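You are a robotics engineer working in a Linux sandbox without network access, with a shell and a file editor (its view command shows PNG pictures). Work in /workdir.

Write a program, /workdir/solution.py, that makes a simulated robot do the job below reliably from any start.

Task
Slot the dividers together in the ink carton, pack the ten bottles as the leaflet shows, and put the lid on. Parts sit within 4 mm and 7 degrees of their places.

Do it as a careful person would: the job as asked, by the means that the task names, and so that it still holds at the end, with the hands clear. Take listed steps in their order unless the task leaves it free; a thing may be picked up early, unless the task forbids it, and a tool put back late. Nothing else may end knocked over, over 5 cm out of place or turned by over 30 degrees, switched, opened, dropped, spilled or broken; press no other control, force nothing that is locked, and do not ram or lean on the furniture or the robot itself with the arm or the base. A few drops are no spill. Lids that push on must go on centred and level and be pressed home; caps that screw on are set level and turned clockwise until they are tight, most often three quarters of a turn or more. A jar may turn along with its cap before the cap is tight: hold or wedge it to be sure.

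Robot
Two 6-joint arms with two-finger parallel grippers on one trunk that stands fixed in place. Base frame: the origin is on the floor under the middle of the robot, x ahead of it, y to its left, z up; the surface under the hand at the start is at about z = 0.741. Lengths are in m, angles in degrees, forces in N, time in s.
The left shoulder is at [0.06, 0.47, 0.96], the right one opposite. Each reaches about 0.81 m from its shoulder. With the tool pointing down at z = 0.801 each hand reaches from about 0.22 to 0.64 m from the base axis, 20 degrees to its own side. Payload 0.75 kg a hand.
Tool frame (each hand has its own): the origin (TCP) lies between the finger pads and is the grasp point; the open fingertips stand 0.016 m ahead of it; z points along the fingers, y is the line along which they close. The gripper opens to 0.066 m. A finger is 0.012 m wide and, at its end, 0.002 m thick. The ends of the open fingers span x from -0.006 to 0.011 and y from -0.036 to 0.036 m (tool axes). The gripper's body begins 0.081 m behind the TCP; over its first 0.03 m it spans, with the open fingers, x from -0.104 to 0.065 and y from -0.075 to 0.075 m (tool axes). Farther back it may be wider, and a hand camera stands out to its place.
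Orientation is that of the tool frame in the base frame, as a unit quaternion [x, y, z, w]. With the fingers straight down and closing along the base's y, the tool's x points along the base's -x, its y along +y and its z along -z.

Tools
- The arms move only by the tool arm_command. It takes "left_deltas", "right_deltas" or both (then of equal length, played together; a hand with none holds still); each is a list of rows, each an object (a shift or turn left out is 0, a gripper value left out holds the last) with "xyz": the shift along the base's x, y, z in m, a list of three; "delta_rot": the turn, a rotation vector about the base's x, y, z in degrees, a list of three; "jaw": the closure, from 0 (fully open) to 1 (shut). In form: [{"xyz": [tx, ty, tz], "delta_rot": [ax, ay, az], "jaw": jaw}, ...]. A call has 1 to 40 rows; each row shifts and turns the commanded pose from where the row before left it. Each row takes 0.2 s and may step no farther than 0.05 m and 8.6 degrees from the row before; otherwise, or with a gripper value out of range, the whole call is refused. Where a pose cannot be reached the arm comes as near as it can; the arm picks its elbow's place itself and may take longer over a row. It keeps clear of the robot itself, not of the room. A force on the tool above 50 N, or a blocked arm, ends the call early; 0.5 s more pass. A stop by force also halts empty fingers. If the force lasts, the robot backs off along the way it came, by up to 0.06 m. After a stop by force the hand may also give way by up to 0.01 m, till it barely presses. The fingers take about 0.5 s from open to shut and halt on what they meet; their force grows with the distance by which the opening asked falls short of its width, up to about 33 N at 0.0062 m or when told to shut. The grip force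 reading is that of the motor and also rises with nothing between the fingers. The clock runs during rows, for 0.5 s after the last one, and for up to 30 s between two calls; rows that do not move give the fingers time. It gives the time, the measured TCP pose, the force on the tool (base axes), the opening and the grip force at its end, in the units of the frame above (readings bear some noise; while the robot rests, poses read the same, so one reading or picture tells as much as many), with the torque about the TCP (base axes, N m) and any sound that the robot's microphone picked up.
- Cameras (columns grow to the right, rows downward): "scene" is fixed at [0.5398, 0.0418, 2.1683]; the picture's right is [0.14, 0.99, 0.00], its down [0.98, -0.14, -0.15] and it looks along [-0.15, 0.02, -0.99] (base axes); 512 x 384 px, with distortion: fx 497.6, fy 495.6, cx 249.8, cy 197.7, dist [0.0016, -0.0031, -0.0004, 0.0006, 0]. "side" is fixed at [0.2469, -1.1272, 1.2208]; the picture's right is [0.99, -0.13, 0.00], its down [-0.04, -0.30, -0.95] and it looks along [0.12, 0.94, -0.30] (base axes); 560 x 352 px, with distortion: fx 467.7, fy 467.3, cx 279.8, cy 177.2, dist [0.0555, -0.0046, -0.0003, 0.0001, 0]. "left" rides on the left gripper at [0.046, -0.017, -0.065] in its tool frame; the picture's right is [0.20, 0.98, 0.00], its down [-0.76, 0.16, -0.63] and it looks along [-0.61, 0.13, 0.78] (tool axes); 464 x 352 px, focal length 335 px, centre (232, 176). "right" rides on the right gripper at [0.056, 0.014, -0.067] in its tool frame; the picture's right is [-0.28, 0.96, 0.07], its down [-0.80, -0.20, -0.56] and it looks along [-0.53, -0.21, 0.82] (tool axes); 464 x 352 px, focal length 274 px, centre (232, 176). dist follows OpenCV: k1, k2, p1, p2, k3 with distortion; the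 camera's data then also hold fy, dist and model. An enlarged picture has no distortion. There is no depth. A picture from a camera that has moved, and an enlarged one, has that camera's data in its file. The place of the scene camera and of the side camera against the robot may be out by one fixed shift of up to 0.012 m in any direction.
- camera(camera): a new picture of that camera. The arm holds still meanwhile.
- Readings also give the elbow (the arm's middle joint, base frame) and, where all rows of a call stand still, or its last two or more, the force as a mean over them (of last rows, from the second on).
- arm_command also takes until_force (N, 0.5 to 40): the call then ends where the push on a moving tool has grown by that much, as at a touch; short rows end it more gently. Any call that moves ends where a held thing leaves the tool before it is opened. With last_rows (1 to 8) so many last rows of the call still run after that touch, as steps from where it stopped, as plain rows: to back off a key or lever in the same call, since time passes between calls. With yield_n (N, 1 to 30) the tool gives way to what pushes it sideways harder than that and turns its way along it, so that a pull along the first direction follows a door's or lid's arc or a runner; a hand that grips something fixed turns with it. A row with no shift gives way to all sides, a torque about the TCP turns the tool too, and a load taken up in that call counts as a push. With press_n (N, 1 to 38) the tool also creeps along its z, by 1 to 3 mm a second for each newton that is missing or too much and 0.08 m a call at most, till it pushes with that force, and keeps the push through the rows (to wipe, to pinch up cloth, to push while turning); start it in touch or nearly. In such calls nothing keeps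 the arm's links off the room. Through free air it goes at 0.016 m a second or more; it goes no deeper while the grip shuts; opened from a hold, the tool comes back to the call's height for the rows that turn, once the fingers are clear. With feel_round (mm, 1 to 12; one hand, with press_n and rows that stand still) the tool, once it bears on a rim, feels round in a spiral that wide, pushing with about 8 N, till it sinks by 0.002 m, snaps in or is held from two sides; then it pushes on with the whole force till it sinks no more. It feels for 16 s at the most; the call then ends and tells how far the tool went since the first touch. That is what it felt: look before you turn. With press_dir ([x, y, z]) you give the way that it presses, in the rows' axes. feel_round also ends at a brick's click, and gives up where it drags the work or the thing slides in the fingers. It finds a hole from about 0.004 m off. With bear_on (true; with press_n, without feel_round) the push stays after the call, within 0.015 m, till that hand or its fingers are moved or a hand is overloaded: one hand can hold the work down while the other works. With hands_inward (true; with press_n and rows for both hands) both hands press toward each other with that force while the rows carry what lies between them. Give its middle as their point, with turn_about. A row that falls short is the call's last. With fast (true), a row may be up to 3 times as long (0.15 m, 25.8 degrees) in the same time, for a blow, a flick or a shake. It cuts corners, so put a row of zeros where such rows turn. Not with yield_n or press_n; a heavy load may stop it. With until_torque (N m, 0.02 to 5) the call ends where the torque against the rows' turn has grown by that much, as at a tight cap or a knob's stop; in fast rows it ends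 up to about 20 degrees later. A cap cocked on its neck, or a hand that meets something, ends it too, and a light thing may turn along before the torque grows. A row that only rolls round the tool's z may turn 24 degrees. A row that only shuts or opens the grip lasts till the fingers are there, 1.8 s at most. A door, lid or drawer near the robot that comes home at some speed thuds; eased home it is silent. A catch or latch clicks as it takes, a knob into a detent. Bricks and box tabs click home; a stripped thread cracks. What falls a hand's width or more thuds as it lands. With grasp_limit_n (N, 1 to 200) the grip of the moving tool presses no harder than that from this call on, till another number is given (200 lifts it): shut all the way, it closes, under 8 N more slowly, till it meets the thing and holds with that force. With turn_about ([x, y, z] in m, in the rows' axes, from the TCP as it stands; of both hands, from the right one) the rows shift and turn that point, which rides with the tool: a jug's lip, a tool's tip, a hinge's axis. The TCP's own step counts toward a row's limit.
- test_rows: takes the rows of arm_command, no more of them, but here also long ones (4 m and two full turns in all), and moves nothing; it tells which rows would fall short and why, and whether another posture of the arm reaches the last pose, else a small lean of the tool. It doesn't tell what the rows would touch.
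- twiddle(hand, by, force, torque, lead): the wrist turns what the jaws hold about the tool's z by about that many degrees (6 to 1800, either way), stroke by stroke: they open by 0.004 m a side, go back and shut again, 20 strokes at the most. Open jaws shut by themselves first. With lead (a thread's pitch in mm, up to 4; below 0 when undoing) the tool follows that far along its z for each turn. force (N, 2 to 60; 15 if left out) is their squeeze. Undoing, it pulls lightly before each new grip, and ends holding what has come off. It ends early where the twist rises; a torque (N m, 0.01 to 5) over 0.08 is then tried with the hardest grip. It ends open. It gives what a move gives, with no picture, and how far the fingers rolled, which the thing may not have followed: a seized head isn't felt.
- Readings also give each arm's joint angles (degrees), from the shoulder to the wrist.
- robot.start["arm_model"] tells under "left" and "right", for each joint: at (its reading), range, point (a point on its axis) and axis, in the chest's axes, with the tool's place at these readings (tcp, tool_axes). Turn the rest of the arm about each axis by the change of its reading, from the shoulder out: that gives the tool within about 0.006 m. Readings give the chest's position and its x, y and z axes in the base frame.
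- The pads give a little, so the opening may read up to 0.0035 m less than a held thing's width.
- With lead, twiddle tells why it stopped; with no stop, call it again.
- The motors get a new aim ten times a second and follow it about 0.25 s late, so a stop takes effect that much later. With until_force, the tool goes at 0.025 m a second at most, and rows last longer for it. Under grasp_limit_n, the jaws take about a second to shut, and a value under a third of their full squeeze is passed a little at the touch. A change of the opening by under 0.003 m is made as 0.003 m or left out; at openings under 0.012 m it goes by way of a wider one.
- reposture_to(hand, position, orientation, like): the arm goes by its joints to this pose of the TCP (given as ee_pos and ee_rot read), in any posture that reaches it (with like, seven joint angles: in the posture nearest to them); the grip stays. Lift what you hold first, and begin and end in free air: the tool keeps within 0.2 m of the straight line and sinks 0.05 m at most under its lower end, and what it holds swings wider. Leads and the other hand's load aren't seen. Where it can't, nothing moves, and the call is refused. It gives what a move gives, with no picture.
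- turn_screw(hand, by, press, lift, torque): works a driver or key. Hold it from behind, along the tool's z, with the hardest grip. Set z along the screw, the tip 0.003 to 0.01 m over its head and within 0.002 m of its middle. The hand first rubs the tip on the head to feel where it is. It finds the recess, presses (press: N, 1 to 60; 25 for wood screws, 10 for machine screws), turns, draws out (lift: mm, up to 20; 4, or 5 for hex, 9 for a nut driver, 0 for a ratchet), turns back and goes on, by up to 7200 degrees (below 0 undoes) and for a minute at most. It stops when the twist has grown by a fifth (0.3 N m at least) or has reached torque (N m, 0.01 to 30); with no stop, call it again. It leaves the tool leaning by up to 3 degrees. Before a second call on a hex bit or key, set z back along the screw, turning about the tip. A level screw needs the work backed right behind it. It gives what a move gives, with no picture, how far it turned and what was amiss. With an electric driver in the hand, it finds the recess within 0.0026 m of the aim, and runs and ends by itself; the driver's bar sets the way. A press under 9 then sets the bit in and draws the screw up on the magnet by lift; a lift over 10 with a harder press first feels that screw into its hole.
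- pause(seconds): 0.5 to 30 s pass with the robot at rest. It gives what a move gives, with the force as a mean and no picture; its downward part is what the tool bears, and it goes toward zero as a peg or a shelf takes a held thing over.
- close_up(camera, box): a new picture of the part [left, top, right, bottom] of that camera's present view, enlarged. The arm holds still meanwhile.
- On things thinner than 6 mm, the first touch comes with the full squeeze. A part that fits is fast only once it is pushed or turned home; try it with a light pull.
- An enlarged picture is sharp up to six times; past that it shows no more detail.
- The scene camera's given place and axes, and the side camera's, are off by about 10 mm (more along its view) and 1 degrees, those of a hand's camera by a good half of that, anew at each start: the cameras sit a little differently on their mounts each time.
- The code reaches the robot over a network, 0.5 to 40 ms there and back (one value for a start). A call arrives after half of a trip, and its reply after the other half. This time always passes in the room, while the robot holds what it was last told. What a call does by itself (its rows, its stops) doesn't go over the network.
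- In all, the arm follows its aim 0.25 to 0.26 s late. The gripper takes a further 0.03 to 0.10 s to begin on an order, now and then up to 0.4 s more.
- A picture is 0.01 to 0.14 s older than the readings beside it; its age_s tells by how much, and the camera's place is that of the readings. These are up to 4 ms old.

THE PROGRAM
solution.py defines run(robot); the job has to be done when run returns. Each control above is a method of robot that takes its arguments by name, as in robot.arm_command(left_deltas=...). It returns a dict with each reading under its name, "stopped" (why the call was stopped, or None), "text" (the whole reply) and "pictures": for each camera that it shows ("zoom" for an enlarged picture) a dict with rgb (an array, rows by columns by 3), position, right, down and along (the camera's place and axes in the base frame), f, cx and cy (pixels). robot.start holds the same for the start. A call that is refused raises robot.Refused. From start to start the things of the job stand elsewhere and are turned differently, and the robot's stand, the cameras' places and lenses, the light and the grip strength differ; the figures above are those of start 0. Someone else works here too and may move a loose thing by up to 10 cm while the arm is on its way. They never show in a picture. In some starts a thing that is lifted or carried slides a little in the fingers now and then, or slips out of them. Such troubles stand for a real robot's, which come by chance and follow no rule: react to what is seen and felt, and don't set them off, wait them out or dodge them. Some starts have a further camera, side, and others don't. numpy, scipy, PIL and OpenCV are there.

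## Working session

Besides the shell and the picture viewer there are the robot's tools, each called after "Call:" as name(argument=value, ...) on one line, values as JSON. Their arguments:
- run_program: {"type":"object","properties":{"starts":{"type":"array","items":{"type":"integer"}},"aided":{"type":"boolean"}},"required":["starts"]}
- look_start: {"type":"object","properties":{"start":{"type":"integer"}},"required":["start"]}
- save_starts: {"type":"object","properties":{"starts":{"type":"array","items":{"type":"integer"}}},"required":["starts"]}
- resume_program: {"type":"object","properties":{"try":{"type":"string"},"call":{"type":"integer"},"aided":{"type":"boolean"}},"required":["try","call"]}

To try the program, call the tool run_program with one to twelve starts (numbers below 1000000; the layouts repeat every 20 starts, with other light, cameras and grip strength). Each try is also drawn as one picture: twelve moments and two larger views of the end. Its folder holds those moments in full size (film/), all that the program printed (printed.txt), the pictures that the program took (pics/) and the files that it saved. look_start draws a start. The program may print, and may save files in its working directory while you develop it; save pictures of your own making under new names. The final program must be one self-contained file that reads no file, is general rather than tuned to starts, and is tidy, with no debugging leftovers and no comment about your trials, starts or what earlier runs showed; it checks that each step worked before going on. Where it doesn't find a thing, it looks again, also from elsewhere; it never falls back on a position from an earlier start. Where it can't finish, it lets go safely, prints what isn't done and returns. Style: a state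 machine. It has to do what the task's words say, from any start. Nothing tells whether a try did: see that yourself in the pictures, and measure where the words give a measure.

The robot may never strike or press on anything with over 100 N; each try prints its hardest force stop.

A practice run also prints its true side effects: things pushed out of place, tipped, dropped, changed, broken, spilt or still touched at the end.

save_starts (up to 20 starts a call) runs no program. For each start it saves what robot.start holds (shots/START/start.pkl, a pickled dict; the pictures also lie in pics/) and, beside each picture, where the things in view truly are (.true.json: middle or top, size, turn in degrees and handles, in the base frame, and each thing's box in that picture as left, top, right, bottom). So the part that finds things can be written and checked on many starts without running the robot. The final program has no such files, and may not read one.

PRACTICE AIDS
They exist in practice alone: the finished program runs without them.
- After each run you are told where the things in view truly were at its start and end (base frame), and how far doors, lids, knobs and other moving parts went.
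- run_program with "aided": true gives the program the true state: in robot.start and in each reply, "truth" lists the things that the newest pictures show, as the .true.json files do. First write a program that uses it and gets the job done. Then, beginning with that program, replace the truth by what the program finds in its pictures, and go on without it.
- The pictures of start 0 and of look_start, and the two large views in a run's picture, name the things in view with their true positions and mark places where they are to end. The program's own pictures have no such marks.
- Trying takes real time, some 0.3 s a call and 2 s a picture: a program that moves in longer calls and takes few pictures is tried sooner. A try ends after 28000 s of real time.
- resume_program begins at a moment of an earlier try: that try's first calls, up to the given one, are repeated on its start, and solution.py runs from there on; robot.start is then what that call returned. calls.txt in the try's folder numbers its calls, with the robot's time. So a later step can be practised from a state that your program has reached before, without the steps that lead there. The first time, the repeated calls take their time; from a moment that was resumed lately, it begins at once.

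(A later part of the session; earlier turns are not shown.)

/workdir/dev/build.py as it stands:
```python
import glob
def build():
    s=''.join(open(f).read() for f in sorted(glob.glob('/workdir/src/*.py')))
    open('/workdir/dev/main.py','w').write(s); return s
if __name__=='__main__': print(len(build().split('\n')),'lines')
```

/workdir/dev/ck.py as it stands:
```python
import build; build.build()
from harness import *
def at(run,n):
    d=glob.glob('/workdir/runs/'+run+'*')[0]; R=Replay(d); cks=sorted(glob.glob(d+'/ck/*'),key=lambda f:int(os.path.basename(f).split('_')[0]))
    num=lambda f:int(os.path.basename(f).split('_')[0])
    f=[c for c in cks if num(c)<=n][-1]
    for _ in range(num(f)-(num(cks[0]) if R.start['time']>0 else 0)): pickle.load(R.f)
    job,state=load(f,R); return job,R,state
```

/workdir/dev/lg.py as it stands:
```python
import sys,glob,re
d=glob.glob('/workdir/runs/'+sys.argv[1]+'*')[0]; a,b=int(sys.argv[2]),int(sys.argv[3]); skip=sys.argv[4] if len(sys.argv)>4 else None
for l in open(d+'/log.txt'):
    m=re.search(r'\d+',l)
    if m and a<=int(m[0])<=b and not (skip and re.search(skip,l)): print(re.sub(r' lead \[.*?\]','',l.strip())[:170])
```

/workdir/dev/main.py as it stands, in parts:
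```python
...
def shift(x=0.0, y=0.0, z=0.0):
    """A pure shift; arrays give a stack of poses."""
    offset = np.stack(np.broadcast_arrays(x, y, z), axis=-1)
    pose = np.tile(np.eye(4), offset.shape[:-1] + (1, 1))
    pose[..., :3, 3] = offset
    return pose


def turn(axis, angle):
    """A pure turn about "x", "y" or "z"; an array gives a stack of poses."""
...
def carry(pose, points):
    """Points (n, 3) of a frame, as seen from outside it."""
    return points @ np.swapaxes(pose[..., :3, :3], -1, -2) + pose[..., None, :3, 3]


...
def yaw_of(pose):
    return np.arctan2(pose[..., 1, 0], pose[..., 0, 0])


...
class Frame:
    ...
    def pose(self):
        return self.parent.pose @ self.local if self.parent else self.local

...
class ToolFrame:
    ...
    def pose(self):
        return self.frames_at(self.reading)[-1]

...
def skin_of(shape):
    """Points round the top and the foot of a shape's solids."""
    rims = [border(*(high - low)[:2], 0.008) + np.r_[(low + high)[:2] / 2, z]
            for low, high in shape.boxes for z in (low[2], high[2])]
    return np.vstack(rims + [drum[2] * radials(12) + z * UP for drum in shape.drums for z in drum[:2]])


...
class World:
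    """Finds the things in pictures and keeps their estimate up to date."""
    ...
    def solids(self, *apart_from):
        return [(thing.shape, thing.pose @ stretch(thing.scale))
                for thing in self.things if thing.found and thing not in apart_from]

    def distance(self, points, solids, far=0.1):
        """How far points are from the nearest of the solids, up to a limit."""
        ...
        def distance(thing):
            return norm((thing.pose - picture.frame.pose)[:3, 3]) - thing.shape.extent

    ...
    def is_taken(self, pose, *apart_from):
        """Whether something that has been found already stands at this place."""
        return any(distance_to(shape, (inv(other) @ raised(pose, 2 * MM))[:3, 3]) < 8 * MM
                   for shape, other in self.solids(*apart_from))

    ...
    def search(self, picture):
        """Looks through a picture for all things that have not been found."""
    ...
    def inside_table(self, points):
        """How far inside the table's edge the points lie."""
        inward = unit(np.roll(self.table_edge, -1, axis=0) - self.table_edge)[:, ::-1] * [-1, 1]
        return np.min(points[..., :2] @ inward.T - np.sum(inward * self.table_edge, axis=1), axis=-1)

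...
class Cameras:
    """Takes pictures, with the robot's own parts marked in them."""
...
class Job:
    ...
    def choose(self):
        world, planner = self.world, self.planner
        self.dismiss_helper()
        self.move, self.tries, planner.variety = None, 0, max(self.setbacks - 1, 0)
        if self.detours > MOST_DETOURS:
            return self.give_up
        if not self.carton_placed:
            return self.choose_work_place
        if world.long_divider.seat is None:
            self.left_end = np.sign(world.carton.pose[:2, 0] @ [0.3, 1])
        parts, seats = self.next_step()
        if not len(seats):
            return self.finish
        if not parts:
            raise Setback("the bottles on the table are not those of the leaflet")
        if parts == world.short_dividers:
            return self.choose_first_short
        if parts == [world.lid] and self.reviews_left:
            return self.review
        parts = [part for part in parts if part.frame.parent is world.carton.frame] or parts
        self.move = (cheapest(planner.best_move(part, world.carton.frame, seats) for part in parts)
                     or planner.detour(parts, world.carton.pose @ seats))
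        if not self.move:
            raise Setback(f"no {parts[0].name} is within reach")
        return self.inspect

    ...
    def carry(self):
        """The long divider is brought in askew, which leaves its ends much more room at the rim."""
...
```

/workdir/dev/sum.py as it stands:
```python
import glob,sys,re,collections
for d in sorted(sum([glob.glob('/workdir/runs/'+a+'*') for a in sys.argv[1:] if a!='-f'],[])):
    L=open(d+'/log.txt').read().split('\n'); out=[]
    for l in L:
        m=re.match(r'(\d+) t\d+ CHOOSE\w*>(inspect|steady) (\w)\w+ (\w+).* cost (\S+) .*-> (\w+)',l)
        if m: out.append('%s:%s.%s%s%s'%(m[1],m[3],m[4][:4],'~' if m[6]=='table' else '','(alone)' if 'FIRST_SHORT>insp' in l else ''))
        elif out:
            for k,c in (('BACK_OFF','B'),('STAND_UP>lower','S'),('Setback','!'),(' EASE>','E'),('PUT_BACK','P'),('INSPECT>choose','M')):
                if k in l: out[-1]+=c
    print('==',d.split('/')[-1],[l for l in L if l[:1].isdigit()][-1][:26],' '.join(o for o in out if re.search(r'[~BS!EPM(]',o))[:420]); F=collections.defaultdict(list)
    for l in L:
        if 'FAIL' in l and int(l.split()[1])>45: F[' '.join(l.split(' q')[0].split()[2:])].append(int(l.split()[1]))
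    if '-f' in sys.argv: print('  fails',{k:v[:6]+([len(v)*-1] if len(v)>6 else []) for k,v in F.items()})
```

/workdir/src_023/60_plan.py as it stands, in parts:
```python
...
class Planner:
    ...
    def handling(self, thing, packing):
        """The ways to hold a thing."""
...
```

Call:
run_program(starts=[844,845,846,847,848,849,850,851,852,853,873,871], aided=true)

```text
start 844: the program ran to its end; ended at 890 s after 657 calls; force stops 0; side effects: none; picture: runs/049_start844/film.png
truly, at the start (base frame, m): ink carton middle [0.466, 0.138, 0.761], turned 83.0 degrees; long divider middle [0.372, 0.425, 0.765], turned -98.0 degrees; short divider middle [0.237, 0.447, 0.765], turned -99.0 degrees; short divider middle [0.271, 0.441, 0.765], turned 81.0 degrees; short divider middle [0.304, 0.436, 0.765], turned 81.0 degrees; short divider middle [0.338, 0.431, 0.765], turned 81.0 degrees; ink bottle middle [0.285, 0.203, 0.771], turned 129.0 degrees; ink bottle middle [0.589, -0.183, 0.771], turned 160.0 degrees; ink bottle middle [0.425, -0.05, 0.771], turned 33.0 degrees; ink bottle middle [0.491, -0.238, 0.771], turned -37.0 degrees; ink bottle middle [0.505, -0.186, 0.771], turned 59.0 degrees; ink bottle middle [0.327, 0.089, 0.771], turned -109.0 degrees; ink bottle middle [0.404, -0.371, 0.771], turned 117.0 degrees; ink bottle middle [0.378, -0.204, 0.771], turned 103.0 degrees; ink bottle middle [0.319, -0.038, 0.771], turned -171.0 degrees; ink bottle middle [0.527, -0.047, 0.771], turned 85.0 degrees
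truly, at the end (base frame, m): ink carton middle [0.367, 0.017, 0.761], turned 31.0 degrees; long divider middle [0.367, 0.017, 0.762], turned 30.0 degrees; short divider middle [0.385, 0.027, 0.762], turned 120.0 degrees; short divider middle [0.35, 0.007, 0.762], turned 121.0 degrees; short divider middle [0.314, -0.015, 0.762], turned 120.0 degrees; short divider middle [0.421, 0.049, 0.762], turned 121.0 degrees; ink bottle middle [0.449, 0.042, 0.775], turned 159.0 degrees; ink bottle middle [0.415, 0.021, 0.775], turned -149.0 degrees; ink bottle middle [0.356, 0.035, 0.775], turned 53.0 degrees; ink bottle middle [0.32, 0.012, 0.775], turned -7.0 degrees; ink bottle middle [0.286, -0.008, 0.775], turned 80.0 degrees; ink bottle middle [0.429, 0.077, 0.775], turned -69.0 degrees; ink bottle middle [0.393, 0.058, 0.775], turned 128.0 degrees; ink bottle middle [0.378, -0.001, 0.775], turned 143.0 degrees; ink bottle middle [0.342, -0.022, 0.775], turned -151.0 degrees; ink bottle middle [0.307, -0.042, 0.775], turned 116.0 degrees
655 The carton is packed and its lid is on.
packed 16 cpu 75

start 845: the program ran to its end; ended at 1026 s after 712 calls; force stops 0; side effects: none; picture: runs/049_start845/film.png
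truly, at the start (base frame, m): ink carton middle [0.508, 0.197, 0.763], turned -3.0 degrees; long divider middle [0.458, 0.456, 0.768], turned 64.0 degrees; short divider middle [0.331, 0.517, 0.768], turned -116.0 degrees; short divider middle [0.363, 0.502, 0.768], turned 64.0 degrees; short divider middle [0.395, 0.487, 0.768], turned 64.0 degrees; short divider middle [0.427, 0.471, 0.768], turned 64.0 degrees; ink bottle middle [0.461, -0.198, 0.774], turned 30.0 degrees; ink bottle middle [0.634, 0.015, 0.774], turned -45.0 degrees; ink bottle middle [0.667, -0.182, 0.774], turned -175.0 degrees; ink bottle middle [0.451, -0.346, 0.774], turned -56.0 degrees; ink bottle middle [0.345, 0.164, 0.774], turned -137.0 degrees; ink bottle middle [0.66, -0.05, 0.774], turned 163.0 degrees; ink bottle middle [0.457, 0.029, 0.774], turned -50.0 degrees; ink bottle middle [0.372, -0.172, 0.774], turned 91.0 degrees; ink bottle middle [0.375, -0.009, 0.774], turned 94.0 degrees; ink bottle middle [0.362, -0.226, 0.774], turned -152.0 degrees
truly, at the end (base frame, m): ink carton middle [0.454, 0.119, 0.763], turned 30.0 degrees; long divider middle [0.454, 0.118, 0.764], turned 30.0 degrees; short divider middle [0.436, 0.108, 0.764], turned 121.0 degrees; short divider middle [0.472, 0.13, 0.764], turned -59.0 degrees; short divider middle [0.398, 0.086, 0.764], turned -60.0 degrees; short divider middle [0.51, 0.151, 0.764], turned -60.0 degrees; ink bottle middle [0.518, 0.18, 0.777], turned 81.0 degrees; ink bottle middle [0.503, 0.121, 0.777], turned -135.0 degrees; ink bottle middle [0.466, 0.099, 0.777], turned -115.0 degrees; ink bottle middle [0.391, 0.057, 0.777], turned 35.0 degrees; ink bottle middle [0.406, 0.115, 0.777], turned -107.0 degrees; ink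 bottle middle [0.478, 0.16, 0.777], turned 162.0 degrees; ink bottle middle [0.538, 0.145, 0.777], turned -20.0 degrees; ink bottle middle [0.444, 0.137, 0.777], turned 51.0 degrees; ink bottle middle [0.429, 0.078, 0.777], turned 134.0 degrees; ink bottle middle [0.368, 0.095, 0.777], turned -32.0 degrees
710 The carton is packed and its lid is on.
packed 16 cpu 77

start 846: the program ran to its end; ended at 814 s after 583 calls; force stops 0; side effects: none; picture: runs/049_start846/film.png
truly, at the start (base frame, m): ink carton middle [0.437, 0.095, 0.766], turned 130.0 degrees; long divider middle [0.469, 0.339, 0.771], turned 100.0 degrees; short divider middle [0.338, 0.315, 0.771], turned 100.0 degrees; short divider middle [0.371, 0.321, 0.771], turned 100.0 degrees; short divider middle [0.404, 0.327, 0.771], turned 100.0 degrees; short divider middle [0.437, 0.333, 0.771], turned 100.0 degrees; ink bottle middle [0.39, -0.395, 0.776], turned 27.0 degrees; ink bottle middle [0.568, 0.079, 0.776], turned 12.0 degrees; ink bottle middle [0.598, -0.14, 0.776], turned 155.0 degrees; ink bottle middle [0.303, -0.357, 0.776], turned -35.0 degrees; ink bottle middle [0.643, -0.043, 0.776], turned -110.0 degrees; ink bottle middle [0.365, -0.141, 0.776], turned 174.0 degrees; ink bottle middle [0.416, -0.279, 0.776], turned 171.0 degrees; ink bottle middle [0.573, -0.343, 0.776], turned -89.0 degrees; ink bottle middle [0.537, -0.136, 0.776], turned -166.0 degrees; ink bottle middle [0.526, -0.057, 0.776], turned -144.0 degrees
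truly, at the end (base frame, m): ink carton middle [0.357, 0.033, 0.766], turned 74.0 degrees; long divider middle [0.357, 0.033, 0.767], turned 75.0 degrees; short divider middle [0.362, 0.052, 0.767], turned 164.0 degrees; short divider middle [0.352, 0.013, 0.767], turned 165.0 degrees; short divider middle [0.341, -0.026, 0.767], turned 164.0 degrees; short divider middle [0.373, 0.092, 0.767], turned 164.0 degrees; ink bottle middle [0.389, 0.066, 0.78], turned 22.0 degrees; ink bottle middle [0.397, 0.106, 0.78], turned -12.0 degrees; ink bottle middle [0.336, 0.04, 0.78], turned 150.0 degrees; ink bottle middle [0.327, 0.0, 0.78], turned 60.0 degrees; ink bottle middle [0.317, -0.04, 0.78], turned 55.0 degrees; ink bottle middle [0.36, 0.118, 0.78], turned -92.0 degrees; ink bottle middle [0.348, 0.078, 0.78], turned 165.0 degrees; ink bottle middle [0.378, 0.027, 0.78], turned -74.0 degrees; ink bottle middle [0.366, -0.01, 0.78], turned -171.0 degrees; ink bottle middle [0.357, -0.051, 0.78], turned -149.0 degrees
581 The carton is packed and its lid is on.
packed 16 cpu 59

start 847: the program ran to its end; ended at 845 s after 596 calls; force stops 0; side effects: none; picture: runs/049_start847/film.png
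truly, at the start (base frame, m): ink carton middle [0.384, 0.141, 0.779], turned -176.0 degrees; long divider middle [0.392, 0.364, 0.784], turned 95.0 degrees; short divider middle [0.253, 0.353, 0.784], turned -85.0 degrees; short divider middle [0.288, 0.356, 0.784], turned 95.0 degrees; short divider middle [0.323, 0.359, 0.784], turned 95.0 degrees; short divider middle [0.358, 0.361, 0.784], turned 95.0 degrees; ink bottle middle [0.601, -0.27, 0.79], turned 102.0 degrees; ink bottle middle [0.472, 0.0, 0.79], turned -147.0 degrees; ink bottle middle [0.472, 0.065, 0.79], turned -117.0 degrees; ink bottle middle [0.321, -0.075, 0.79], turned 113.0 degrees; ink bottle middle [0.453, -0.174, 0.79], turned -71.0 degrees; ink bottle middle [0.42, -0.086, 0.79], turned -148.0 degrees; ink bottle middle [0.448, -0.339, 0.79], turned -113.0 degrees; ink bottle middle [0.426, -0.46, 0.79], turned -124.0 degrees; ink bottle middle [0.33, -0.295, 0.79], turned -139.0 degrees; ink bottle middle [0.573, -0.164, 0.79], turned -62.0 degrees
truly, at the end (base frame, m): ink carton middle [0.317, 0.043, 0.779], turned 91.0 degrees; long divider middle [0.317, 0.043, 0.78], turned 91.0 degrees; short divider middle [0.317, 0.065, 0.78], turned 1.0 degrees; short divider middle [0.317, 0.021, 0.78], turned -179.0 degrees; short divider middle [0.318, -0.021, 0.78], turned -179.0 degrees; short divider middle [0.316, 0.107, 0.78], turned -180.0 degrees; ink bottle middle [0.295, 0.129, 0.793], turned 112.0 degrees; ink bottle middle [0.339, 0.128, 0.793], turned -147.0 degrees; ink bottle middle [0.34, 0.044, 0.793], turned -126.0 degrees; ink bottle middle [0.295, -0.044, 0.793], turned -119.0 degrees; ink bottle middle [0.339, 0.002, 0.793], turned -56.0 degrees; ink bottle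 middle [0.295, 0.086, 0.793], turned -167.0 degrees; ink bottle middle [0.339, 0.086, 0.793], turned -143.0 degrees; ink bottle middle [0.295, 0.045, 0.793], turned -104.0 degrees; ink bottle middle [0.339, -0.042, 0.793], turned -128.0 degrees; ink bottle middle [0.295, -0.002, 0.793], turned -62.0 degrees
454 Setback: the right arm stopped: stopped in row 4 (right hand): the held thing left the tool; the commanded pose is now the measured one.
594 The carton is packed and its lid is on.
packed 16 cpu 71

start 848: the program ran to its end; ended at 857 s after 593 calls; force stops 0; side effects: none; picture: runs/049_start848/film.png
truly, at the start (base frame, m): ink carton middle [0.546, 0.006, 0.768], turned -94.0 degrees; long divider middle [0.44, 0.219, 0.773], turned 60.0 degrees; short divider middle [0.316, 0.289, 0.773], turned -120.0 degrees; short divider middle [0.347, 0.272, 0.773], turned 60.0 degrees; short divider middle [0.378, 0.254, 0.773], turned 60.0 degrees; short divider middle [0.409, 0.236, 0.773], turned 60.0 degrees; ink bottle middle [0.553, -0.271, 0.779], turned 39.0 degrees; ink bottle middle [0.428, -0.035, 0.779], turned 11.0 degrees; ink bottle middle [0.302, -0.118, 0.779], turned 88.0 degrees; ink bottle middle [0.349, -0.259, 0.779], turned 169.0 degrees; ink bottle middle [0.394, 0.043, 0.779], turned 178.0 degrees; ink bottle middle [0.479, -0.161, 0.779], turned 81.0 degrees; ink bottle middle [0.328, -0.003, 0.779], turned 77.0 degrees; ink bottle middle [0.423, -0.259, 0.779], turned -161.0 degrees; ink bottle middle [0.416, -0.183, 0.779], turned -150.0 degrees; ink bottle middle [0.431, -0.114, 0.779], turned -29.0 degrees
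truly, at the end (base frame, m): ink carton middle [0.312, 0.06, 0.768], turned -90.0 degrees; long divider middle [0.313, 0.06, 0.769], turned 90.0 degrees; short divider middle [0.312, 0.039, 0.769], turned 0.0 degrees; short divider middle [0.313, 0.081, 0.769], turned -180.0 degrees; short divider middle [0.312, -0.006, 0.769], turned -179.0 degrees; short divider middle [0.312, 0.126, 0.769], turned 180.0 degrees; ink bottle middle [0.291, 0.148, 0.783], turned 39.0 degrees; ink bottle middle [0.334, 0.149, 0.783], turned 12.0 degrees; ink bottle middle [0.29, 0.06, 0.783], turned 67.0 degrees; ink bottle middle [0.291, -0.027, 0.783], turned 180.0 degrees; ink bottle middle [0.336, 0.017, 0.783], turned 179.0 degrees; ink bottle middle [0.292, 0.105, 0.783], turned 91.0 degrees; ink bottle middle [0.334, 0.103, 0.783], turned -4.0 degrees; ink bottle middle [0.334, 0.06, 0.783], turned -161.0 degrees; ink bottle middle [0.29, 0.017, 0.783], turned -150.0 degrees; ink bottle middle [0.335, -0.027, 0.783], turned -9.0 degrees
591 The carton is packed and its lid is on.
packed 16 cpu 80

start 849: the program ran to its end; ended at 924 s after 645 calls; force stops 0; side effects: none; picture: runs/049_start849/film.png
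truly, at the start (base frame, m): ink carton middle [0.401, 0.13, 0.767], turned -6.0 degrees; long divider middle [0.467, 0.289, 0.772], turned 78.0 degrees; short divider middle [0.333, 0.316, 0.772], turned 79.0 degrees; short divider middle [0.366, 0.309, 0.772], turned 79.0 degrees; short divider middle [0.4, 0.302, 0.772], turned 79.0 degrees; short divider middle [0.433, 0.295, 0.772], turned 79.0 degrees; ink bottle middle [0.318, -0.184, 0.777], turned 2.0 degrees; ink bottle middle [0.268, -0.272, 0.777], turned -175.0 degrees; ink bottle middle [0.551, 0.083, 0.777], turned 23.0 degrees; ink bottle middle [0.321, -0.054, 0.777], turned 152.0 degrees; ink bottle middle [0.486, -0.279, 0.777], turned 44.0 degrees; ink bottle middle [0.257, -0.14, 0.777], turned 68.0 degrees; ink bottle middle [0.427, -0.145, 0.777], turned -149.0 degrees; ink bottle middle [0.414, 0.017, 0.777], turned 34.0 degrees; ink bottle middle [0.259, -0.219, 0.777], turned 87.0 degrees; ink bottle middle [0.263, 0.018, 0.777], turned 5.0 degrees
truly, at the end (base frame, m): ink carton middle [0.316, 0.035, 0.767], turned -88.0 degrees; long divider middle [0.316, 0.036, 0.768], turned 91.0 degrees; short divider middle [0.317, 0.015, 0.768], turned -178.0 degrees; short divider middle [0.315, 0.057, 0.768], turned -179.0 degrees; short divider middle [0.317, -0.026, 0.768], turned -178.0 degrees; short divider middle [0.314, 0.098, 0.768], turned -179.0 degrees; ink bottle middle [0.295, 0.078, 0.781], turned -7.0 degrees; ink bottle middle [0.337, 0.079, 0.781], turned 116.0 degrees; ink bottle middle [0.296, 0.035, 0.781], turned 15.0 degrees; ink bottle middle [0.296, -0.005, 0.781], turned 135.0 degrees; ink bottle middle [0.34, -0.004, 0.781], turned 66.0 degrees; ink bottle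 middle [0.336, 0.119, 0.781], turned -179.0 degrees; ink bottle middle [0.293, 0.12, 0.781], turned -158.0 degrees; ink bottle middle [0.338, 0.038, 0.781], turned 36.0 degrees; ink bottle middle [0.298, -0.048, 0.781], turned 89.0 degrees; ink bottle middle [0.34, -0.046, 0.781], turned -3.0 degrees
643 The carton is packed and its lid is on.
packed 16 cpu 78

start 850: the program ran to its end; ended at 959 s after 652 calls; force stops 0; side effects: none; picture: runs/049_start850/film.png
truly, at the start (base frame, m): ink carton middle [0.504, 0.229, 0.762], turned 127.0 degrees; long divider middle [0.406, 0.444, 0.767], turned 95.0 degrees; short divider middle [0.268, 0.431, 0.767], turned 95.0 degrees; short divider middle [0.302, 0.434, 0.767], turned 95.0 degrees; short divider middle [0.337, 0.437, 0.767], turned 95.0 degrees; short divider middle [0.371, 0.441, 0.767], turned 95.0 degrees; ink bottle middle [0.339, 0.046, 0.773], turned -148.0 degrees; ink bottle middle [0.362, -0.138, 0.773], turned 91.0 degrees; ink bottle middle [0.406, -0.264, 0.773], turned -127.0 degrees; ink bottle middle [0.576, -0.01, 0.773], turned 153.0 degrees; ink bottle middle [0.415, 0.039, 0.773], turned -154.0 degrees; ink bottle middle [0.522, -0.321, 0.773], turned -117.0 degrees; ink bottle middle [0.439, -0.206, 0.773], turned -111.0 degrees; ink bottle middle [0.484, -0.103, 0.773], turned 149.0 degrees; ink bottle middle [0.495, 0.069, 0.773], turned -75.0 degrees; ink bottle middle [0.345, -0.01, 0.773], turned -62.0 degrees
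truly, at the end (base frame, m): ink carton middle [0.298, 0.04, 0.762], turned 91.0 degrees; long divider middle [0.299, 0.04, 0.763], turned 91.0 degrees; short divider middle [0.298, 0.061, 0.763], turned 1.0 degrees; short divider middle [0.299, 0.019, 0.763], turned -177.0 degrees; short divider middle [0.3, -0.024, 0.763], turned -174.0 degrees; short divider middle [0.298, 0.103, 0.763], turned 180.0 degrees; ink bottle middle [0.319, 0.124, 0.777], turned -137.0 degrees; ink bottle middle [0.319, 0.083, 0.777], turned 73.0 degrees; ink bottle middle [0.277, 0.04, 0.777], turned -126.0 degrees; ink bottle middle [0.279, -0.045, 0.777], turned -91.0 degrees; ink bottle middle [0.321, -0.002, 0.777], turned -142.0 degrees; ink bottle middle [0.277, 0.124, 0.777], turned -117.0 degrees; ink bottle middle [0.277, 0.081, 0.777], turned -94.0 degrees; ink bottle middle [0.319, 0.04, 0.777], turned 160.0 degrees; ink bottle middle [0.322, -0.044, 0.777], turned -74.0 degrees; ink bottle middle [0.279, -0.003, 0.777], turned -82.0 degrees
347 Setback: the right arm stopped: stopped in row 3 (right hand): the held thing left the tool; the commanded pose is now the measured one.
650 The carton is packed and its lid is on.
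packed 16 cpu 88

start 851: the program ran to its end; ended at 895 s after 626 calls; force stops 0; side effects: none; picture: runs/049_start851/film.png
truly, at the start (base frame, m): ink carton middle [0.485, 0.207, 0.768], turned 53.0 degrees; long divider middle [0.349, 0.41, 0.772], turned 91.0 degrees; short divider middle [0.215, 0.408, 0.772], turned 91.0 degrees; short divider middle [0.249, 0.409, 0.772], turned 91.0 degrees; short divider middle [0.282, 0.409, 0.772], turned 91.0 degrees; short divider middle [0.316, 0.41, 0.772], turned 91.0 degrees; ink bottle middle [0.565, -0.346, 0.778], turned 44.0 degrees; ink bottle middle [0.347, 0.176, 0.778], turned 80.0 degrees; ink bottle middle [0.526, -0.206, 0.778], turned 177.0 degrees; ink bottle middle [0.29, -0.018, 0.778], turned 8.0 degrees; ink bottle middle [0.305, -0.307, 0.778], turned 54.0 degrees; ink bottle middle [0.359, -0.185, 0.778], turned 135.0 degrees; ink bottle middle [0.302, -0.098, 0.778], turned 38.0 degrees; ink bottle middle [0.299, 0.039, 0.778], turned -4.0 degrees; ink bottle middle [0.44, -0.127, 0.778], turned -129.0 degrees; ink bottle middle [0.294, 0.164, 0.778], turned -175.0 degrees
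truly, at the end (base frame, m): ink carton middle [0.325, 0.014, 0.768], turned 30.0 degrees; long divider middle [0.325, 0.014, 0.769], turned 30.0 degrees; short divider middle [0.343, 0.025, 0.769], turned -59.0 degrees; short divider middle [0.307, 0.004, 0.769], turned -60.0 degrees; short divider middle [0.272, -0.017, 0.769], turned 122.0 degrees; short divider middle [0.378, 0.046, 0.768], turned 121.0 degrees; ink bottle middle [0.351, 0.054, 0.782], turned 94.0 degrees; ink bottle middle [0.408, 0.038, 0.782], turned 121.0 degrees; ink bottle middle [0.314, 0.032, 0.782], turned -144.0 degrees; ink bottle middle [0.243, -0.008, 0.782], turned -1.0 degrees; ink bottle middle [0.266, -0.045, 0.782], turned 85.0 degrees; ink bottle middle [0.371, 0.017, 0.782], turned 166.0 degrees; ink bottle middle [0.385, 0.072, 0.782], turned 84.0 degrees; ink bottle middle [0.335, -0.002, 0.782], turned 5.0 degrees; ink bottle middle [0.277, 0.012, 0.782], turned -108.0 degrees; ink bottle middle [0.3, -0.026, 0.782], turned 142.0 degrees
624 The carton is packed and its lid is on.
packed 16 cpu 75

start 852: the program ran to its end; ended at 952 s after 639 calls; force stops 0; side effects: none; picture: runs/049_start852/film.png
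truly, at the start (base frame, m): ink carton middle [0.49, 0.08, 0.765], turned -32.0 degrees; long divider middle [0.371, 0.301, 0.77], turned 65.0 degrees; short divider middle [0.247, 0.359, 0.77], turned 65.0 degrees; short divider middle [0.278, 0.344, 0.77], turned 65.0 degrees; short divider middle [0.309, 0.33, 0.77], turned 65.0 degrees; short divider middle [0.34, 0.315, 0.77], turned 65.0 degrees; ink bottle middle [0.3, -0.288, 0.775], turned 80.0 degrees; ink bottle middle [0.46, -0.174, 0.775], turned -135.0 degrees; ink bottle middle [0.283, -0.042, 0.775], turned -95.0 degrees; ink bottle middle [0.323, 0.007, 0.775], turned 53.0 degrees; ink bottle middle [0.384, -0.476, 0.775], turned 77.0 degrees; ink bottle middle [0.255, -0.207, 0.775], turned 105.0 degrees; ink bottle middle [0.376, -0.114, 0.775], turned 31.0 degrees; ink bottle middle [0.363, -0.343, 0.775], turned 85.0 degrees; ink bottle middle [0.567, -0.214, 0.775], turned 101.0 degrees; ink bottle middle [0.372, -0.18, 0.775], turned 90.0 degrees
truly, at the end (base frame, m): ink carton middle [0.349, 0.014, 0.765], turned 32.0 degrees; long divider middle [0.349, 0.014, 0.766], turned -148.0 degrees; short divider middle [0.366, 0.025, 0.766], turned -58.0 degrees; short divider middle [0.331, 0.003, 0.766], turned 125.0 degrees; short divider middle [0.296, -0.02, 0.766], turned 123.0 degrees; short divider middle [0.402, 0.048, 0.766], turned 122.0 degrees; ink bottle middle [0.373, 0.054, 0.779], turned -178.0 degrees; ink bottle middle [0.431, 0.041, 0.779], turned -83.0 degrees; ink bottle middle [0.338, 0.031, 0.779], turned -79.0 degrees; ink bottle middle [0.29, -0.049, 0.779], turned 6.0 degrees; ink bottle middle [0.266, -0.012, 0.779], turned 160.0 degrees; ink bottle middle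 [0.395, 0.02, 0.779], turned -172.0 degrees; ink bottle middle [0.41, 0.075, 0.779], turned 83.0 degrees; ink bottle middle [0.361, -0.004, 0.779], turned 148.0 degrees; ink bottle middle [0.302, 0.01, 0.779], turned 154.0 degrees; ink bottle middle [0.325, -0.025, 0.779], turned 133.0 degrees
637 The carton is packed and its lid is on.
packed 16 cpu 80

start 853: the program ran to its end; ended at 1000 s after 661 calls; force stops 0; side effects: none; picture: runs/049_start853/film.png
truly, at the start (base frame, m): ink carton middle [0.392, 0.036, 0.78], turned -97.0 degrees; long divider middle [0.337, 0.302, 0.785], turned 78.0 degrees; short divider middle [0.197, 0.332, 0.785], turned 78.0 degrees; short divider middle [0.232, 0.325, 0.785], turned 78.0 degrees; short divider middle [0.267, 0.317, 0.785], turned 78.0 degrees; short divider middle [0.302, 0.31, 0.785], turned 78.0 degrees; ink bottle middle [0.351, -0.208, 0.791], turned 98.0 degrees; ink bottle middle [0.366, -0.4, 0.791], turned -11.0 degrees; ink bottle middle [0.54, -0.043, 0.791], turned -41.0 degrees; ink bottle middle [0.436, -0.159, 0.791], turned 4.0 degrees; ink bottle middle [0.463, -0.324, 0.791], turned 136.0 degrees; ink bottle middle [0.287, -0.267, 0.791], turned -45.0 degrees; ink bottle middle [0.407, -0.246, 0.791], turned -79.0 degrees; ink bottle middle [0.264, -0.008, 0.791], turned 32.0 degrees; ink bottle middle [0.455, -0.556, 0.791], turned 171.0 degrees; ink bottle middle [0.532, -0.204, 0.791], turned -142.0 degrees
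truly, at the end (base frame, m): ink carton middle [0.348, 0.027, 0.78], turned -149.0 degrees; long divider middle [0.348, 0.027, 0.781], turned -149.0 degrees; short divider middle [0.329, 0.016, 0.781], turned 122.0 degrees; short divider middle [0.367, 0.038, 0.781], turned 123.0 degrees; short divider middle [0.291, -0.007, 0.781], turned 121.0 degrees; short divider middle [0.404, 0.06, 0.781], turned 121.0 degrees; ink bottle middle [0.413, 0.091, 0.795], turned -150.0 degrees; ink bottle middle [0.396, 0.03, 0.795], turned 50.0 degrees; ink bottle middle [0.335, 0.046, 0.795], turned 10.0 degrees; ink bottle middle [0.262, 0.003, 0.795], turned 36.0 degrees; ink bottle middle [0.321, -0.013, 0.795], turned -163.0 degrees; ink bottle middle [0.374, 0.07, 0.795], turned -63.0 degrees; ink bottle middle [0.435, 0.052, 0.795], turned -87.0 degrees; ink bottle middle [0.36, 0.008, 0.795], turned 84.0 degrees; ink bottle middle [0.284, -0.037, 0.795], turned -108.0 degrees; ink bottle middle [0.299, 0.025, 0.795], turned -111.0 degrees
659 The carton is packed and its lid is on.
packed 16 cpu 91

start 873: the program ran to its end; ended at 924 s after 650 calls; force stops 0; side effects: none; picture: runs/049_start873/film.png
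truly, at the start (base frame, m): ink carton middle [0.392, 0.036, 0.78], turned -97.0 degrees; long divider middle [0.337, 0.302, 0.785], turned 78.0 degrees; short divider middle [0.197, 0.332, 0.785], turned 78.0 degrees; short divider middle [0.232, 0.325, 0.785], turned 78.0 degrees; short divider middle [0.267, 0.317, 0.785], turned 78.0 degrees; short divider middle [0.302, 0.31, 0.785], turned 78.0 degrees; ink bottle middle [0.351, -0.208, 0.791], turned 98.0 degrees; ink bottle middle [0.366, -0.4, 0.791], turned -11.0 degrees; ink bottle middle [0.54, -0.043, 0.791], turned -41.0 degrees; ink bottle middle [0.436, -0.159, 0.791], turned 4.0 degrees; ink bottle middle [0.463, -0.324, 0.791], turned 136.0 degrees; ink bottle middle [0.287, -0.267, 0.791], turned -45.0 degrees; ink bottle middle [0.407, -0.246, 0.791], turned -79.0 degrees; ink bottle middle [0.264, -0.008, 0.791], turned 32.0 degrees; ink bottle middle [0.455, -0.556, 0.791], turned 171.0 degrees; ink bottle middle [0.532, -0.204, 0.791], turned -142.0 degrees
truly, at the end (base frame, m): ink carton middle [0.352, 0.017, 0.78], turned -149.0 degrees; long divider middle [0.352, 0.018, 0.781], turned -150.0 degrees; short divider middle [0.334, 0.006, 0.781], turned 121.0 degrees; short divider middle [0.371, 0.028, 0.781], turned 122.0 degrees; short divider middle [0.296, -0.016, 0.781], turned 121.0 degrees; short divider middle [0.409, 0.05, 0.781], turned 119.0 degrees; ink bottle middle [0.416, 0.082, 0.795], turned -161.0 degrees; ink bottle middle [0.401, 0.02, 0.795], turned 59.0 degrees; ink bottle middle [0.341, 0.035, 0.795], turned 10.0 degrees; ink bottle middle [0.324, -0.022, 0.795], turned 45.0 degrees; ink bottle middle [0.264, -0.009, 0.795], turned -173.0 degrees; ink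 bottle middle [0.378, 0.059, 0.795], turned -63.0 degrees; ink bottle middle [0.438, 0.042, 0.795], turned -88.0 degrees; ink bottle middle [0.364, -0.001, 0.795], turned 74.0 degrees; ink bottle middle [0.287, -0.047, 0.795], turned -108.0 degrees; ink bottle middle [0.302, 0.014, 0.795], turned -102.0 degrees
648 The carton is packed and its lid is on.
packed 16 cpu 75

start 871: the program ran to its end; ended at 961 s after 671 calls; force stops 0; side effects: none; picture: runs/049_start871/film.png
truly, at the start (base frame, m): ink carton middle [0.485, 0.207, 0.768], turned 53.0 degrees; long divider middle [0.349, 0.41, 0.772], turned 91.0 degrees; short divider middle [0.215, 0.408, 0.772], turned 91.0 degrees; short divider middle [0.249, 0.409, 0.772], turned 91.0 degrees; short divider middle [0.282, 0.409, 0.772], turned 91.0 degrees; short divider middle [0.316, 0.41, 0.772], turned 91.0 degrees; ink bottle middle [0.565, -0.346, 0.778], turned 44.0 degrees; ink bottle middle [0.347, 0.176, 0.778], turned 80.0 degrees; ink bottle middle [0.526, -0.206, 0.778], turned 177.0 degrees; ink bottle middle [0.29, -0.018, 0.778], turned 8.0 degrees; ink bottle middle [0.305, -0.307, 0.778], turned 54.0 degrees; ink bottle middle [0.359, -0.185, 0.778], turned 135.0 degrees; ink bottle middle [0.302, -0.098, 0.778], turned 38.0 degrees; ink bottle middle [0.299, 0.039, 0.778], turned -4.0 degrees; ink bottle middle [0.44, -0.127, 0.778], turned -129.0 degrees; ink bottle middle [0.294, 0.164, 0.778], turned -175.0 degrees
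truly, at the end (base frame, m): ink carton middle [0.343, 0.033, 0.768], turned 29.0 degrees; long divider middle [0.344, 0.032, 0.768], turned 29.0 degrees; short divider middle [0.326, 0.022, 0.768], turned -59.0 degrees; short divider middle [0.362, 0.042, 0.768], turned -60.0 degrees; short divider middle [0.29, 0.002, 0.768], turned 119.0 degrees; short divider middle [0.397, 0.062, 0.768], turned 116.0 degrees; ink bottle middle [0.389, 0.035, 0.782], turned 102.0 degrees; ink bottle middle [0.426, 0.054, 0.782], turned 109.0 degrees; ink bottle middle [0.332, 0.051, 0.782], turned -145.0 degrees; ink bottle middle [0.319, -0.005, 0.782], turned 17.0 degrees; ink bottle middle [0.262, 0.011, 0.782], turned 82.0 degrees; ink bottle middle [0.369, 0.071, 0.782], turned 114.0 degrees; ink bottle middle [0.405, 0.09, 0.782], turned 85.0 degrees; ink bottle middle [0.354, 0.014, 0.782], turned -46.0 degrees; ink bottle middle [0.297, 0.031, 0.782], turned -101.0 degrees; ink bottle middle [0.281, -0.027, 0.782], turned 143.0 degrees
626 Setback: the lid is not where it should be.
669 The carton is packed and its lid is on.
packed 16 cpu 78
```

```bash
cd /workdir/dev && export OMP_NUM_THREADS=1 && python3 sum.py 049; python3 fin.py 049; python3 rv.py 049_start850; cd ../runs; for f in $(grep -l "PULL_RACK>survey" 049*/log.txt); do echo "$f "; grep -A28 "PULL_RACK>survey" $f | grep -m2 " rack q" | cut -c1-70; done; cd ../dev; python3 lg.py 049_start871 618 645 'mv|bottle|divider' | cut -c1-150 | head -24
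```

```text
== 049_start844 655 t890 FINISH>report  41:r.blue~ 61:l.cart~ 103:l.longSS
== 049_start845 710 t1026 FINISH>report  42:l.cart~ 62:l.longSS 294:r.blue~ 348:l.blue~ 397:r.blue~ 453:r.blac~ 502:l.blac~
== 049_start846 581 t814 FINISH>report  42:l.cart~ 497:r.red~
== 049_start847 594 t845 FINISH>report  43:r.blue~ 65:l.cart~ 445:r.blue!
== 049_start848 591 t858 FINISH>report  43:r.blue~ 63:l.cart~
== 049_start849 643 t924 FINISH>report  42:r.blue~ 66:r.blue~ 88:l.cart~ 107:l.longS 589:l.lidB
== 049_start850 650 t959 FINISH>report  43:r.red~ 63:l.blue~ 85:l.cart~ 339:r.blue! 360:r.blueB
== 049_start851 624 t895 FINISH>report  43:r.red~ 63:r.blac~ 84:l.cart~
== 049_start852 637 t952 FINISH>report  43:l.blue~ 65:r.blac~ 86:l.cart~ 106:l.longS 269:l.shorE
== 049_start853 659 t1000 FINISH>report  43:l.blac~ 65:r.cart~ 255:l.shorEEB
== 049_start871 669 t961 FINISH>report  43:r.red~ 63:l.blac~ 84:l.cart~ 127:l.longS 620:l.lid!
== 049_start873 648 t924 FINISH>report  43:l.blac~ 65:r.cart~
844 15 bottles max 2.2 tilt 1 long ['0.0/-1'] short 0.8/-1 1.2/0 0.8/-1 0.4/0
845 15 bottles max 2.7 tilt 1 long ['1.0/0'] short 0.6/0 0.8/1 0.8/1 0.6/0
846 15 bottles max 2.8 tilt 0 long ['0.0/1'] short 1.0/0 0.7/1 1.0/0 1.0/0
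847 15 bottles max 2.4 tilt 0 long ['0.0/0'] short 0.4/0 0.6/0 0.6/0 0.4/-1
848 15 bottles max 2.4 tilt 1 long ['1.0/0'] short 0.4/0 1.3/0 0.9/0 0.4/1
849 15 bottles max 2.7 tilt 0 long ['1.0/-1'] short 0.2/-1 1.1/-1 1.0/0 2.3/0
850 15 bottles max 1.8 tilt 1 long ['1.0/0'] short 1.0/5 0.7/2 0.4/0 1.2/-1
851 15 bottles max 2.1 tilt 1 long ['0.0/0'] short 0.5/2 0.3/0 0.7/1 1.2/1
852 15 bottles max 1.8 tilt 0 long ['0.0/0'] short 0.7/1 0.2/3 0.8/0 0.7/0
853 15 bottles max 2.4 tilt 0 long ['0.0/0'] short 1.1/0 0.4/2 0.4/1 0.5/0
871 15 bottles max 2.0 tilt 1 long ['1.4/0'] short 1.5/0 1.4/2 1.4/1 0.9/-3
873 15 bottles max 3.1 tilt 0 long ['1.0/-1'] short 1.1/-2 0.4/1 0.9/0 1.1/0
850 10 est [1.5 1.4 1.3] true [1.9 1.7 1.4] bias [0.0 0.2] scale 1.003 yaw [-0.1 -1.5  1.7  4.3]
rms true [0.59 0.68] est [0.63 0.56] diff [0.40 0.32]
049_start844/log.txt 
    see 103 rack q0.73 n251 [-0.9 0.1 0.1 0 0 0.6] sd [0.4 0.2 0.6 0 0
    see 105 rack q0.68 n92 [0.2 0.7 -0.1 0 0 -0.1] sd [0.2 0.1 0.3 0.1
049_start851/log.txt 
    see 126 rack q0.70 n238 [-0.6 0.9 0 0 0 -0.1] sd [0.4 0.2 0.7 0 0 
    see 128 rack q0.82 n41 [0.2 0.5 0 0 0 -0.3] sd [0.3 0.1 0.3 0.1 0.
049_start853/log.txt 
    see 110 rack q0.76 n205 [0.5 1.8 0 0 0 0.7] sd [0.3 0.2 0.6 0.1 0 
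    see 112 rack q0.70 n92 [0.1 -0.1 0 0 0 -0.1] sd [0.2 0.1 0.3 0.1 0
049_start871/log.txt 
    see 127 rack q0.76 n165 [0.8 4.7 0 0 0 0.2] sd [0.3 0.3 0.8 0.1 0 
    see 129 rack q0.81 n68 [0.1 -0.3 0 0 0 0] sd [0.2 0.1 0.3 0.1 0.1 
049_start873/log.txt 
    see 111 rack q0.78 n250 [-2.1 1.4 0 0 0 0.8] sd [0.3 0.2 0.9 0.1 0
    see 113 rack q0.73 n54 [0.3 0.3 0 0 0 -0.2] sd [0.2 0.1 0.3 0.1 0.
see 618 carton q0.80 n212 [-0.5 -0.2 -0.1 0 0 0] sd [0.2 0.1 0.2 0.1 0.1 0.1]
see 620 carton q0.83 n330 [0 0.5 0 0 0 -0.1] sd [0.2 0.1 0.2 0.1 0.1 0.1]
620 t890 REVIEW>choose
620 t890 CHOOSE>inspect left lid cost 0.9 at [480.2 508.5] -> seat [0 0 180] q [-57.7 40.2 68.8 2.4 71.2 -89] tilt 0
see 622 lid q0.33 n254 [0 0 0 0 0 0] sd [0.3 0.3 0.3 0.1 0.1 0.1] FAIL
see 624 lid q0.39 n289 [0 0 0 0 0 0] sd [0.3 0.3 0.3 0.1 0.1 0.1] FAIL
see 626 lid q0.30 n393 [0 0 0 0 0 0] sd [0.4 0.3 0.3 0.1 0.1 0.1] FAIL
PRINT 626 Setback: the lid is not where it should be.
627 t904 RECOVER>survey
see 638 carton q0.78 n729 [-0.1 -0.1 0 0 0 0] sd [0.3 0.2 0.7 0 0 0.1]
see 638 rack q0.88 n319 [-0.2 0.9 0 0 0 0] sd [0.2 0.3 0.7 0 0 0.1]
638 t906 SURVEY>seek missing [] ['blue', 'black', 'red']
638 t906 SEEK>choose
638 t906 CHOOSE>inspect left lid cost 0.8 at [475.9 440.9] -> seat [0 0 180] q [-57.7 40.1 68.8 2.4 71.2 -89] tilt 0
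see 640 lid q0.96 n320 [-0.1 0 0 0 0 -0.1] sd [0.3 0.1 0.2 0.1 0.1 0.1]
640 t912 INSPECT>grasp
645 t917 GRASP>take_up
```

```bash
cd /workdir/dev && export OMP_NUM_THREADS=1 && head -20 wk2.py | cut -c1-200; cat > lay.py <<'E'
from ck import *
seen={}
for d in sorted(glob.glob('/workdir/runs/04[59]*')+glob.glob('/workdir/runs/037*')+glob.glob('/workdir/runs/03[256]*'),reverse=True):
    s=int(d.split('start')[1])%20
    if s in seen or not os.path.exists(d+'/log.txt'): continue
    m=re.search(r'(\d+) t\d+ SEEK',open(d+'/log.txt').read())
    if m and int(m[1])<60: seen[s]=(d.split('/')[-1],int(m[1]))
if __name__=='__main__':
  for s in sorted(seen):
    job,R,st=at(*seen[s]); w=job.world
    f=lambda t:'%4.0f %4.0f %4.0f'%(t.pose[0,3]*1e3,t.pose[1,3]*1e3,yaw_of(t.pose)/DEG)
    B=np.array([b.pose[:2,3] for b in w.bottles])*1e3
    print('%2d'%s,seen[s][0],'cart',f(w.carton),'| rack',f(w.rack),'| lid',f(w.lid),'| leaf',f(w.leaflet),'| b',B.min(0).round(),B.max(0).round())
E
python3 lay.py
```

```text
import pickle,numpy as np,collections,re
o=pickle.load(open('/tmp/wk1.pkl','rb'))+pickle.load(open('/tmp/wk2.pkl','rb'))
Q=collections.defaultdict(list)
for run,n,st,name,own,q,c,w,s in o:
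    d=(s+10*q)/(w+10); k=d.argmin()
    Q[(re.sub('(red|blue|black) ','',name),st if name in('carton','lid','rack') else '',own)].append((d[k],q,w[0],w[1],k,run,n))
for k in sorted(Q):
    v=sorted(Q[k]); 
    print('%-28s %4d'%(' '.join(map(str,k)),len(v)),(100*np.percentile([x[0] for x in v],[1,5,50])).astype(int),'wx',np.percentile([x[2] for x in v],[0,10,50]).astype(int),' '.join('%s:%d(%.0f/%.0f,%s
 0 037_start800 cart  357  111  -53 | rack  285  391  -81 | lid  580  372   43 | leaf  649  -17   15 | b [ 246.0 -340.0] [536.0  65.0]
 1 037_start801 cart  477  106   44 | rack  422  363  -96 | lid  654  434   57 | leaf  722   51    9 | b [ 331.0 -411.0] [633.0 221.0]
 2 045_start822 cart  404   79   70 | rack  294  377  -66 | lid  483  385  -79 | leaf  623  110   -6 | b [ 217.0 -394.0] [492.0 157.0]
 3 045_start823 cart  383  -19   -6 | rack  316  225   83 | lid  630  273  -37 | leaf  606 -124  -12 | b [ 254.0 -437.0] [534.0  82.0]
 4 049_start844 cart  470  139   82 | rack  308  438   81 | lid  519  387  -88 | leaf  610   79    6 | b [ 288.0 -371.0] [592.0 205.0]
 5 049_start845 cart  508  195   -3 | rack  395  484   64 | lid  672  487    9 | leaf  753  105    8 | b [ 346.0 -349.0] [667.0 162.0]
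 6 049_start846 cart  451  102  -49 | rack  415  334  -79 | lid  734  348   34 | leaf  708   11   -4 | b [ 323.0 -389.0] [660.0  88.0]
 7 049_start847 cart  378  140    4 | rack  318  357  -86 | lid  597  387   26 | leaf  634   16    1 | b [ 314.0 -462.0] [594.0  63.0]
 8 049_start848 cart  544    8   86 | rack  376  256   60 | lid  590  404  -33 | leaf  693   -2    0 | b [ 300.0 -269.0] [551.0  46.0]
 9 049_start849 cart  399  127   -6 | rack  398  299   79 | lid  702  360    6 | leaf  676   22   -8 | b [ 257.0 -283.0] [550.0  80.0]
10 049_start850 cart  517  230  -53 | rack  350  439  -85 | lid  597  462    0 | leaf  693   66  -15 | b [ 352.0 -321.0] [589.0  70.0]
11 049_start871 cart  488  194   52 | rack  289  399   90 | lid  480  509  -79 | leaf  606  -57   -3 | b [ 290.0 -361.0] [559.0 165.0]
12 049_start852 cart  496   87  -31 | rack  313  335   65 | lid  562  390  -81 | leaf  660  102   -0 | b [ 264.0 -469.0] [576.0  13.0]
13 049_start873 cart  392   39   83 | rack  265  320   78 | lid  463  378   87 | leaf  617  -97    7 | b [ 264.0 -552.0] [541.0  -5.0]
14 036_start614 cart  441   27  -85 | rack  340  321  -57 | lid  576  371   69 | leaf  633    2    1 | b [ 284.0 -387.0] [581.0 164.0]
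15 037_start815 cart  479   24  -17 | rack  445  190  -64 | lid  644  347   62 | leaf  719 -132   -8 | b [ 327.0 -424.0] [613.0 -25.0]
16 045_start816 cart  425  187  -62 | rack  359  486   69 | lid  554  563   78 | leaf  654  118   15 | b [ 292.0 -355.0] [620.0  54.0]
18 045_start818 cart  460  215  -73 | rack  379  428  -58 | lid  677  409   82 | leaf  681   42   -2 | b [ 300.0 -337.0] [581.0 235.0]
19 036_start719 cart  550  114    8 | rack  447  376   77 | lid  661  487   81 | leaf  757   68   -8 | b [ 362.0 -385.0] [643.0   1.0]
```

```bash
cd /workdir/dev && export OMP_NUM_THREADS=1 && cat > synth.py <<'E'
from lay import *
import time, io, contextlib
def patch():
    def drive(s,wishes,gap=None,rest=0,**o):
        for wish in wishes: s.wish=wish
        s.joints.reading=s.wish
        if gap is not None: s.gap=gap if gap>0 else s.world.job.move.handling.width
    Arm.drive=drive; Arm.learn=lambda *a:None
    Cameras.from_hand=lambda *a,**k:'pic'; Cameras.overview=lambda s:'pic'
    World.measure=lambda *a,**k:0.9; World.measure_afresh=lambda *a,**k:0.9
    def search(s,p):
        for t in s.things: t.found=True
    World.search=search
    Job.look_at_holder=lambda *a:None
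    old=Job.lift; Job.lift=lambda s:max(old(s),0)
def randomise(w,r):
    B=np.array([b.pose[:2,3] for b in w.bottles]); lo,hi=B.min(0)-[.02,.05],B.max(0)+[.02,.08]
    things=[w.rack,w.carton,w.lid]+w.bottles; old={t:t.local for t in things}
    while True:
        for t in things+w.dividers: t.found=False
        for t in things:
            for k in range(200):
                if t in w.bottles: p=shift(*r.uniform(lo,hi))
                else: p=shift(*old[t][:2,3]+r.uniform(-.06,.06,2))@turn('z',(90+r.uniform(-33,33))*DEG if t is w.rack else r.uniform(-1.57,1.57))
                t.put(w.table,p,KNOWN); parts=[t]+(w.dividers if t is w.rack else [])
                pts=np.vstack([carry(x.pose,skin_of(x.shape)*w.scale) for x in parts])
                if w.inside_table(pts).min()>0.005 and pts[:,0].min()>0.17 and w.distance(pts,w.solids()).min()>0.014 and not w.is_taken(t.pose): break
            else: break
            for x in parts: x.found=True
        else: return
def trial(seed,verbose=False):
    r=np.random.default_rng(seed); s=sorted(seen)[seed%len(seen)]
    job,R,st=at(*seen[s]); w=job.world; w.job=job; randomise(w,r)
    f=lambda t:'%.0f %.0f %.0f'%(t.pose[0,3]*1e3,t.pose[1,3]*1e3,yaw_of(t.pose)/DEG)
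    desc='L%d cart %s rack %s lid %s'%(s,f(w.carton),f(w.rack),f(w.lid))
    state=job.choose; notes=[]; t0=time.process_time(); n=0; tm=0
    while state and state.__name__!='report':
        try:
            name=state.__name__; state=state()
            if name=='choose_first_short' and not any(d.seat is not None for d in w.short_dividers) and state.__name__!='steady': notes.append('NOHELPER')
            if name=='grasp':
                tm+=job.move.seat is None
                if job.move.cost>14: notes.append('cost %s %.0f'%(job.move.thing.name,job.move.cost))
                if verbose: print(job.move.arm.side,job.move.thing.name,f(job.move.thing),job.move.cost,job.move.seat is None)
        except Setback as e:
            notes.append('%s: %s'%(name,e)+(' @'+f(job.move.thing) if job.move else '')); job.setbacks+=1
            if verbose: print(notes[-1])
            state=job.recover if job.setbacks<=3 else None
    ok=w.lid.seat is not None
    print(seed,'ok' if ok else 'FAIL','tm',tm,'%.0fs'%(time.process_time()-t0),*([desc,list(dict.fromkeys(notes))] if notes or not ok else []),flush=True)
    return job
patch()
if __name__=='__main__':
    for seed in range(int(sys.argv[1]),int(sys.argv[2])): trial(seed)
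E
timeout 500 python3 synth.py 0 3 2>&1 | tail -20 | cut -c1-300
```

```text
0 ok tm 3 28s
1 ok tm 3 23s
2 ok tm 1 23s
```

```bash
cd /workdir/dev && export OMP_NUM_THREADS=1 && (python3 synth.py 3 100 > /tmp/sy1.txt 2>&1 & python3 synth.py 100 200 > /tmp/sy2.txt 2>&1; wait); cat /tmp/sy1.txt /tmp/sy2.txt | awk '{print $2}' | sort | uniq -c
```

```text
Still running in the background as job /tmp/bash_jobs.1000/f79fa74aad23 (pid 14357).
```

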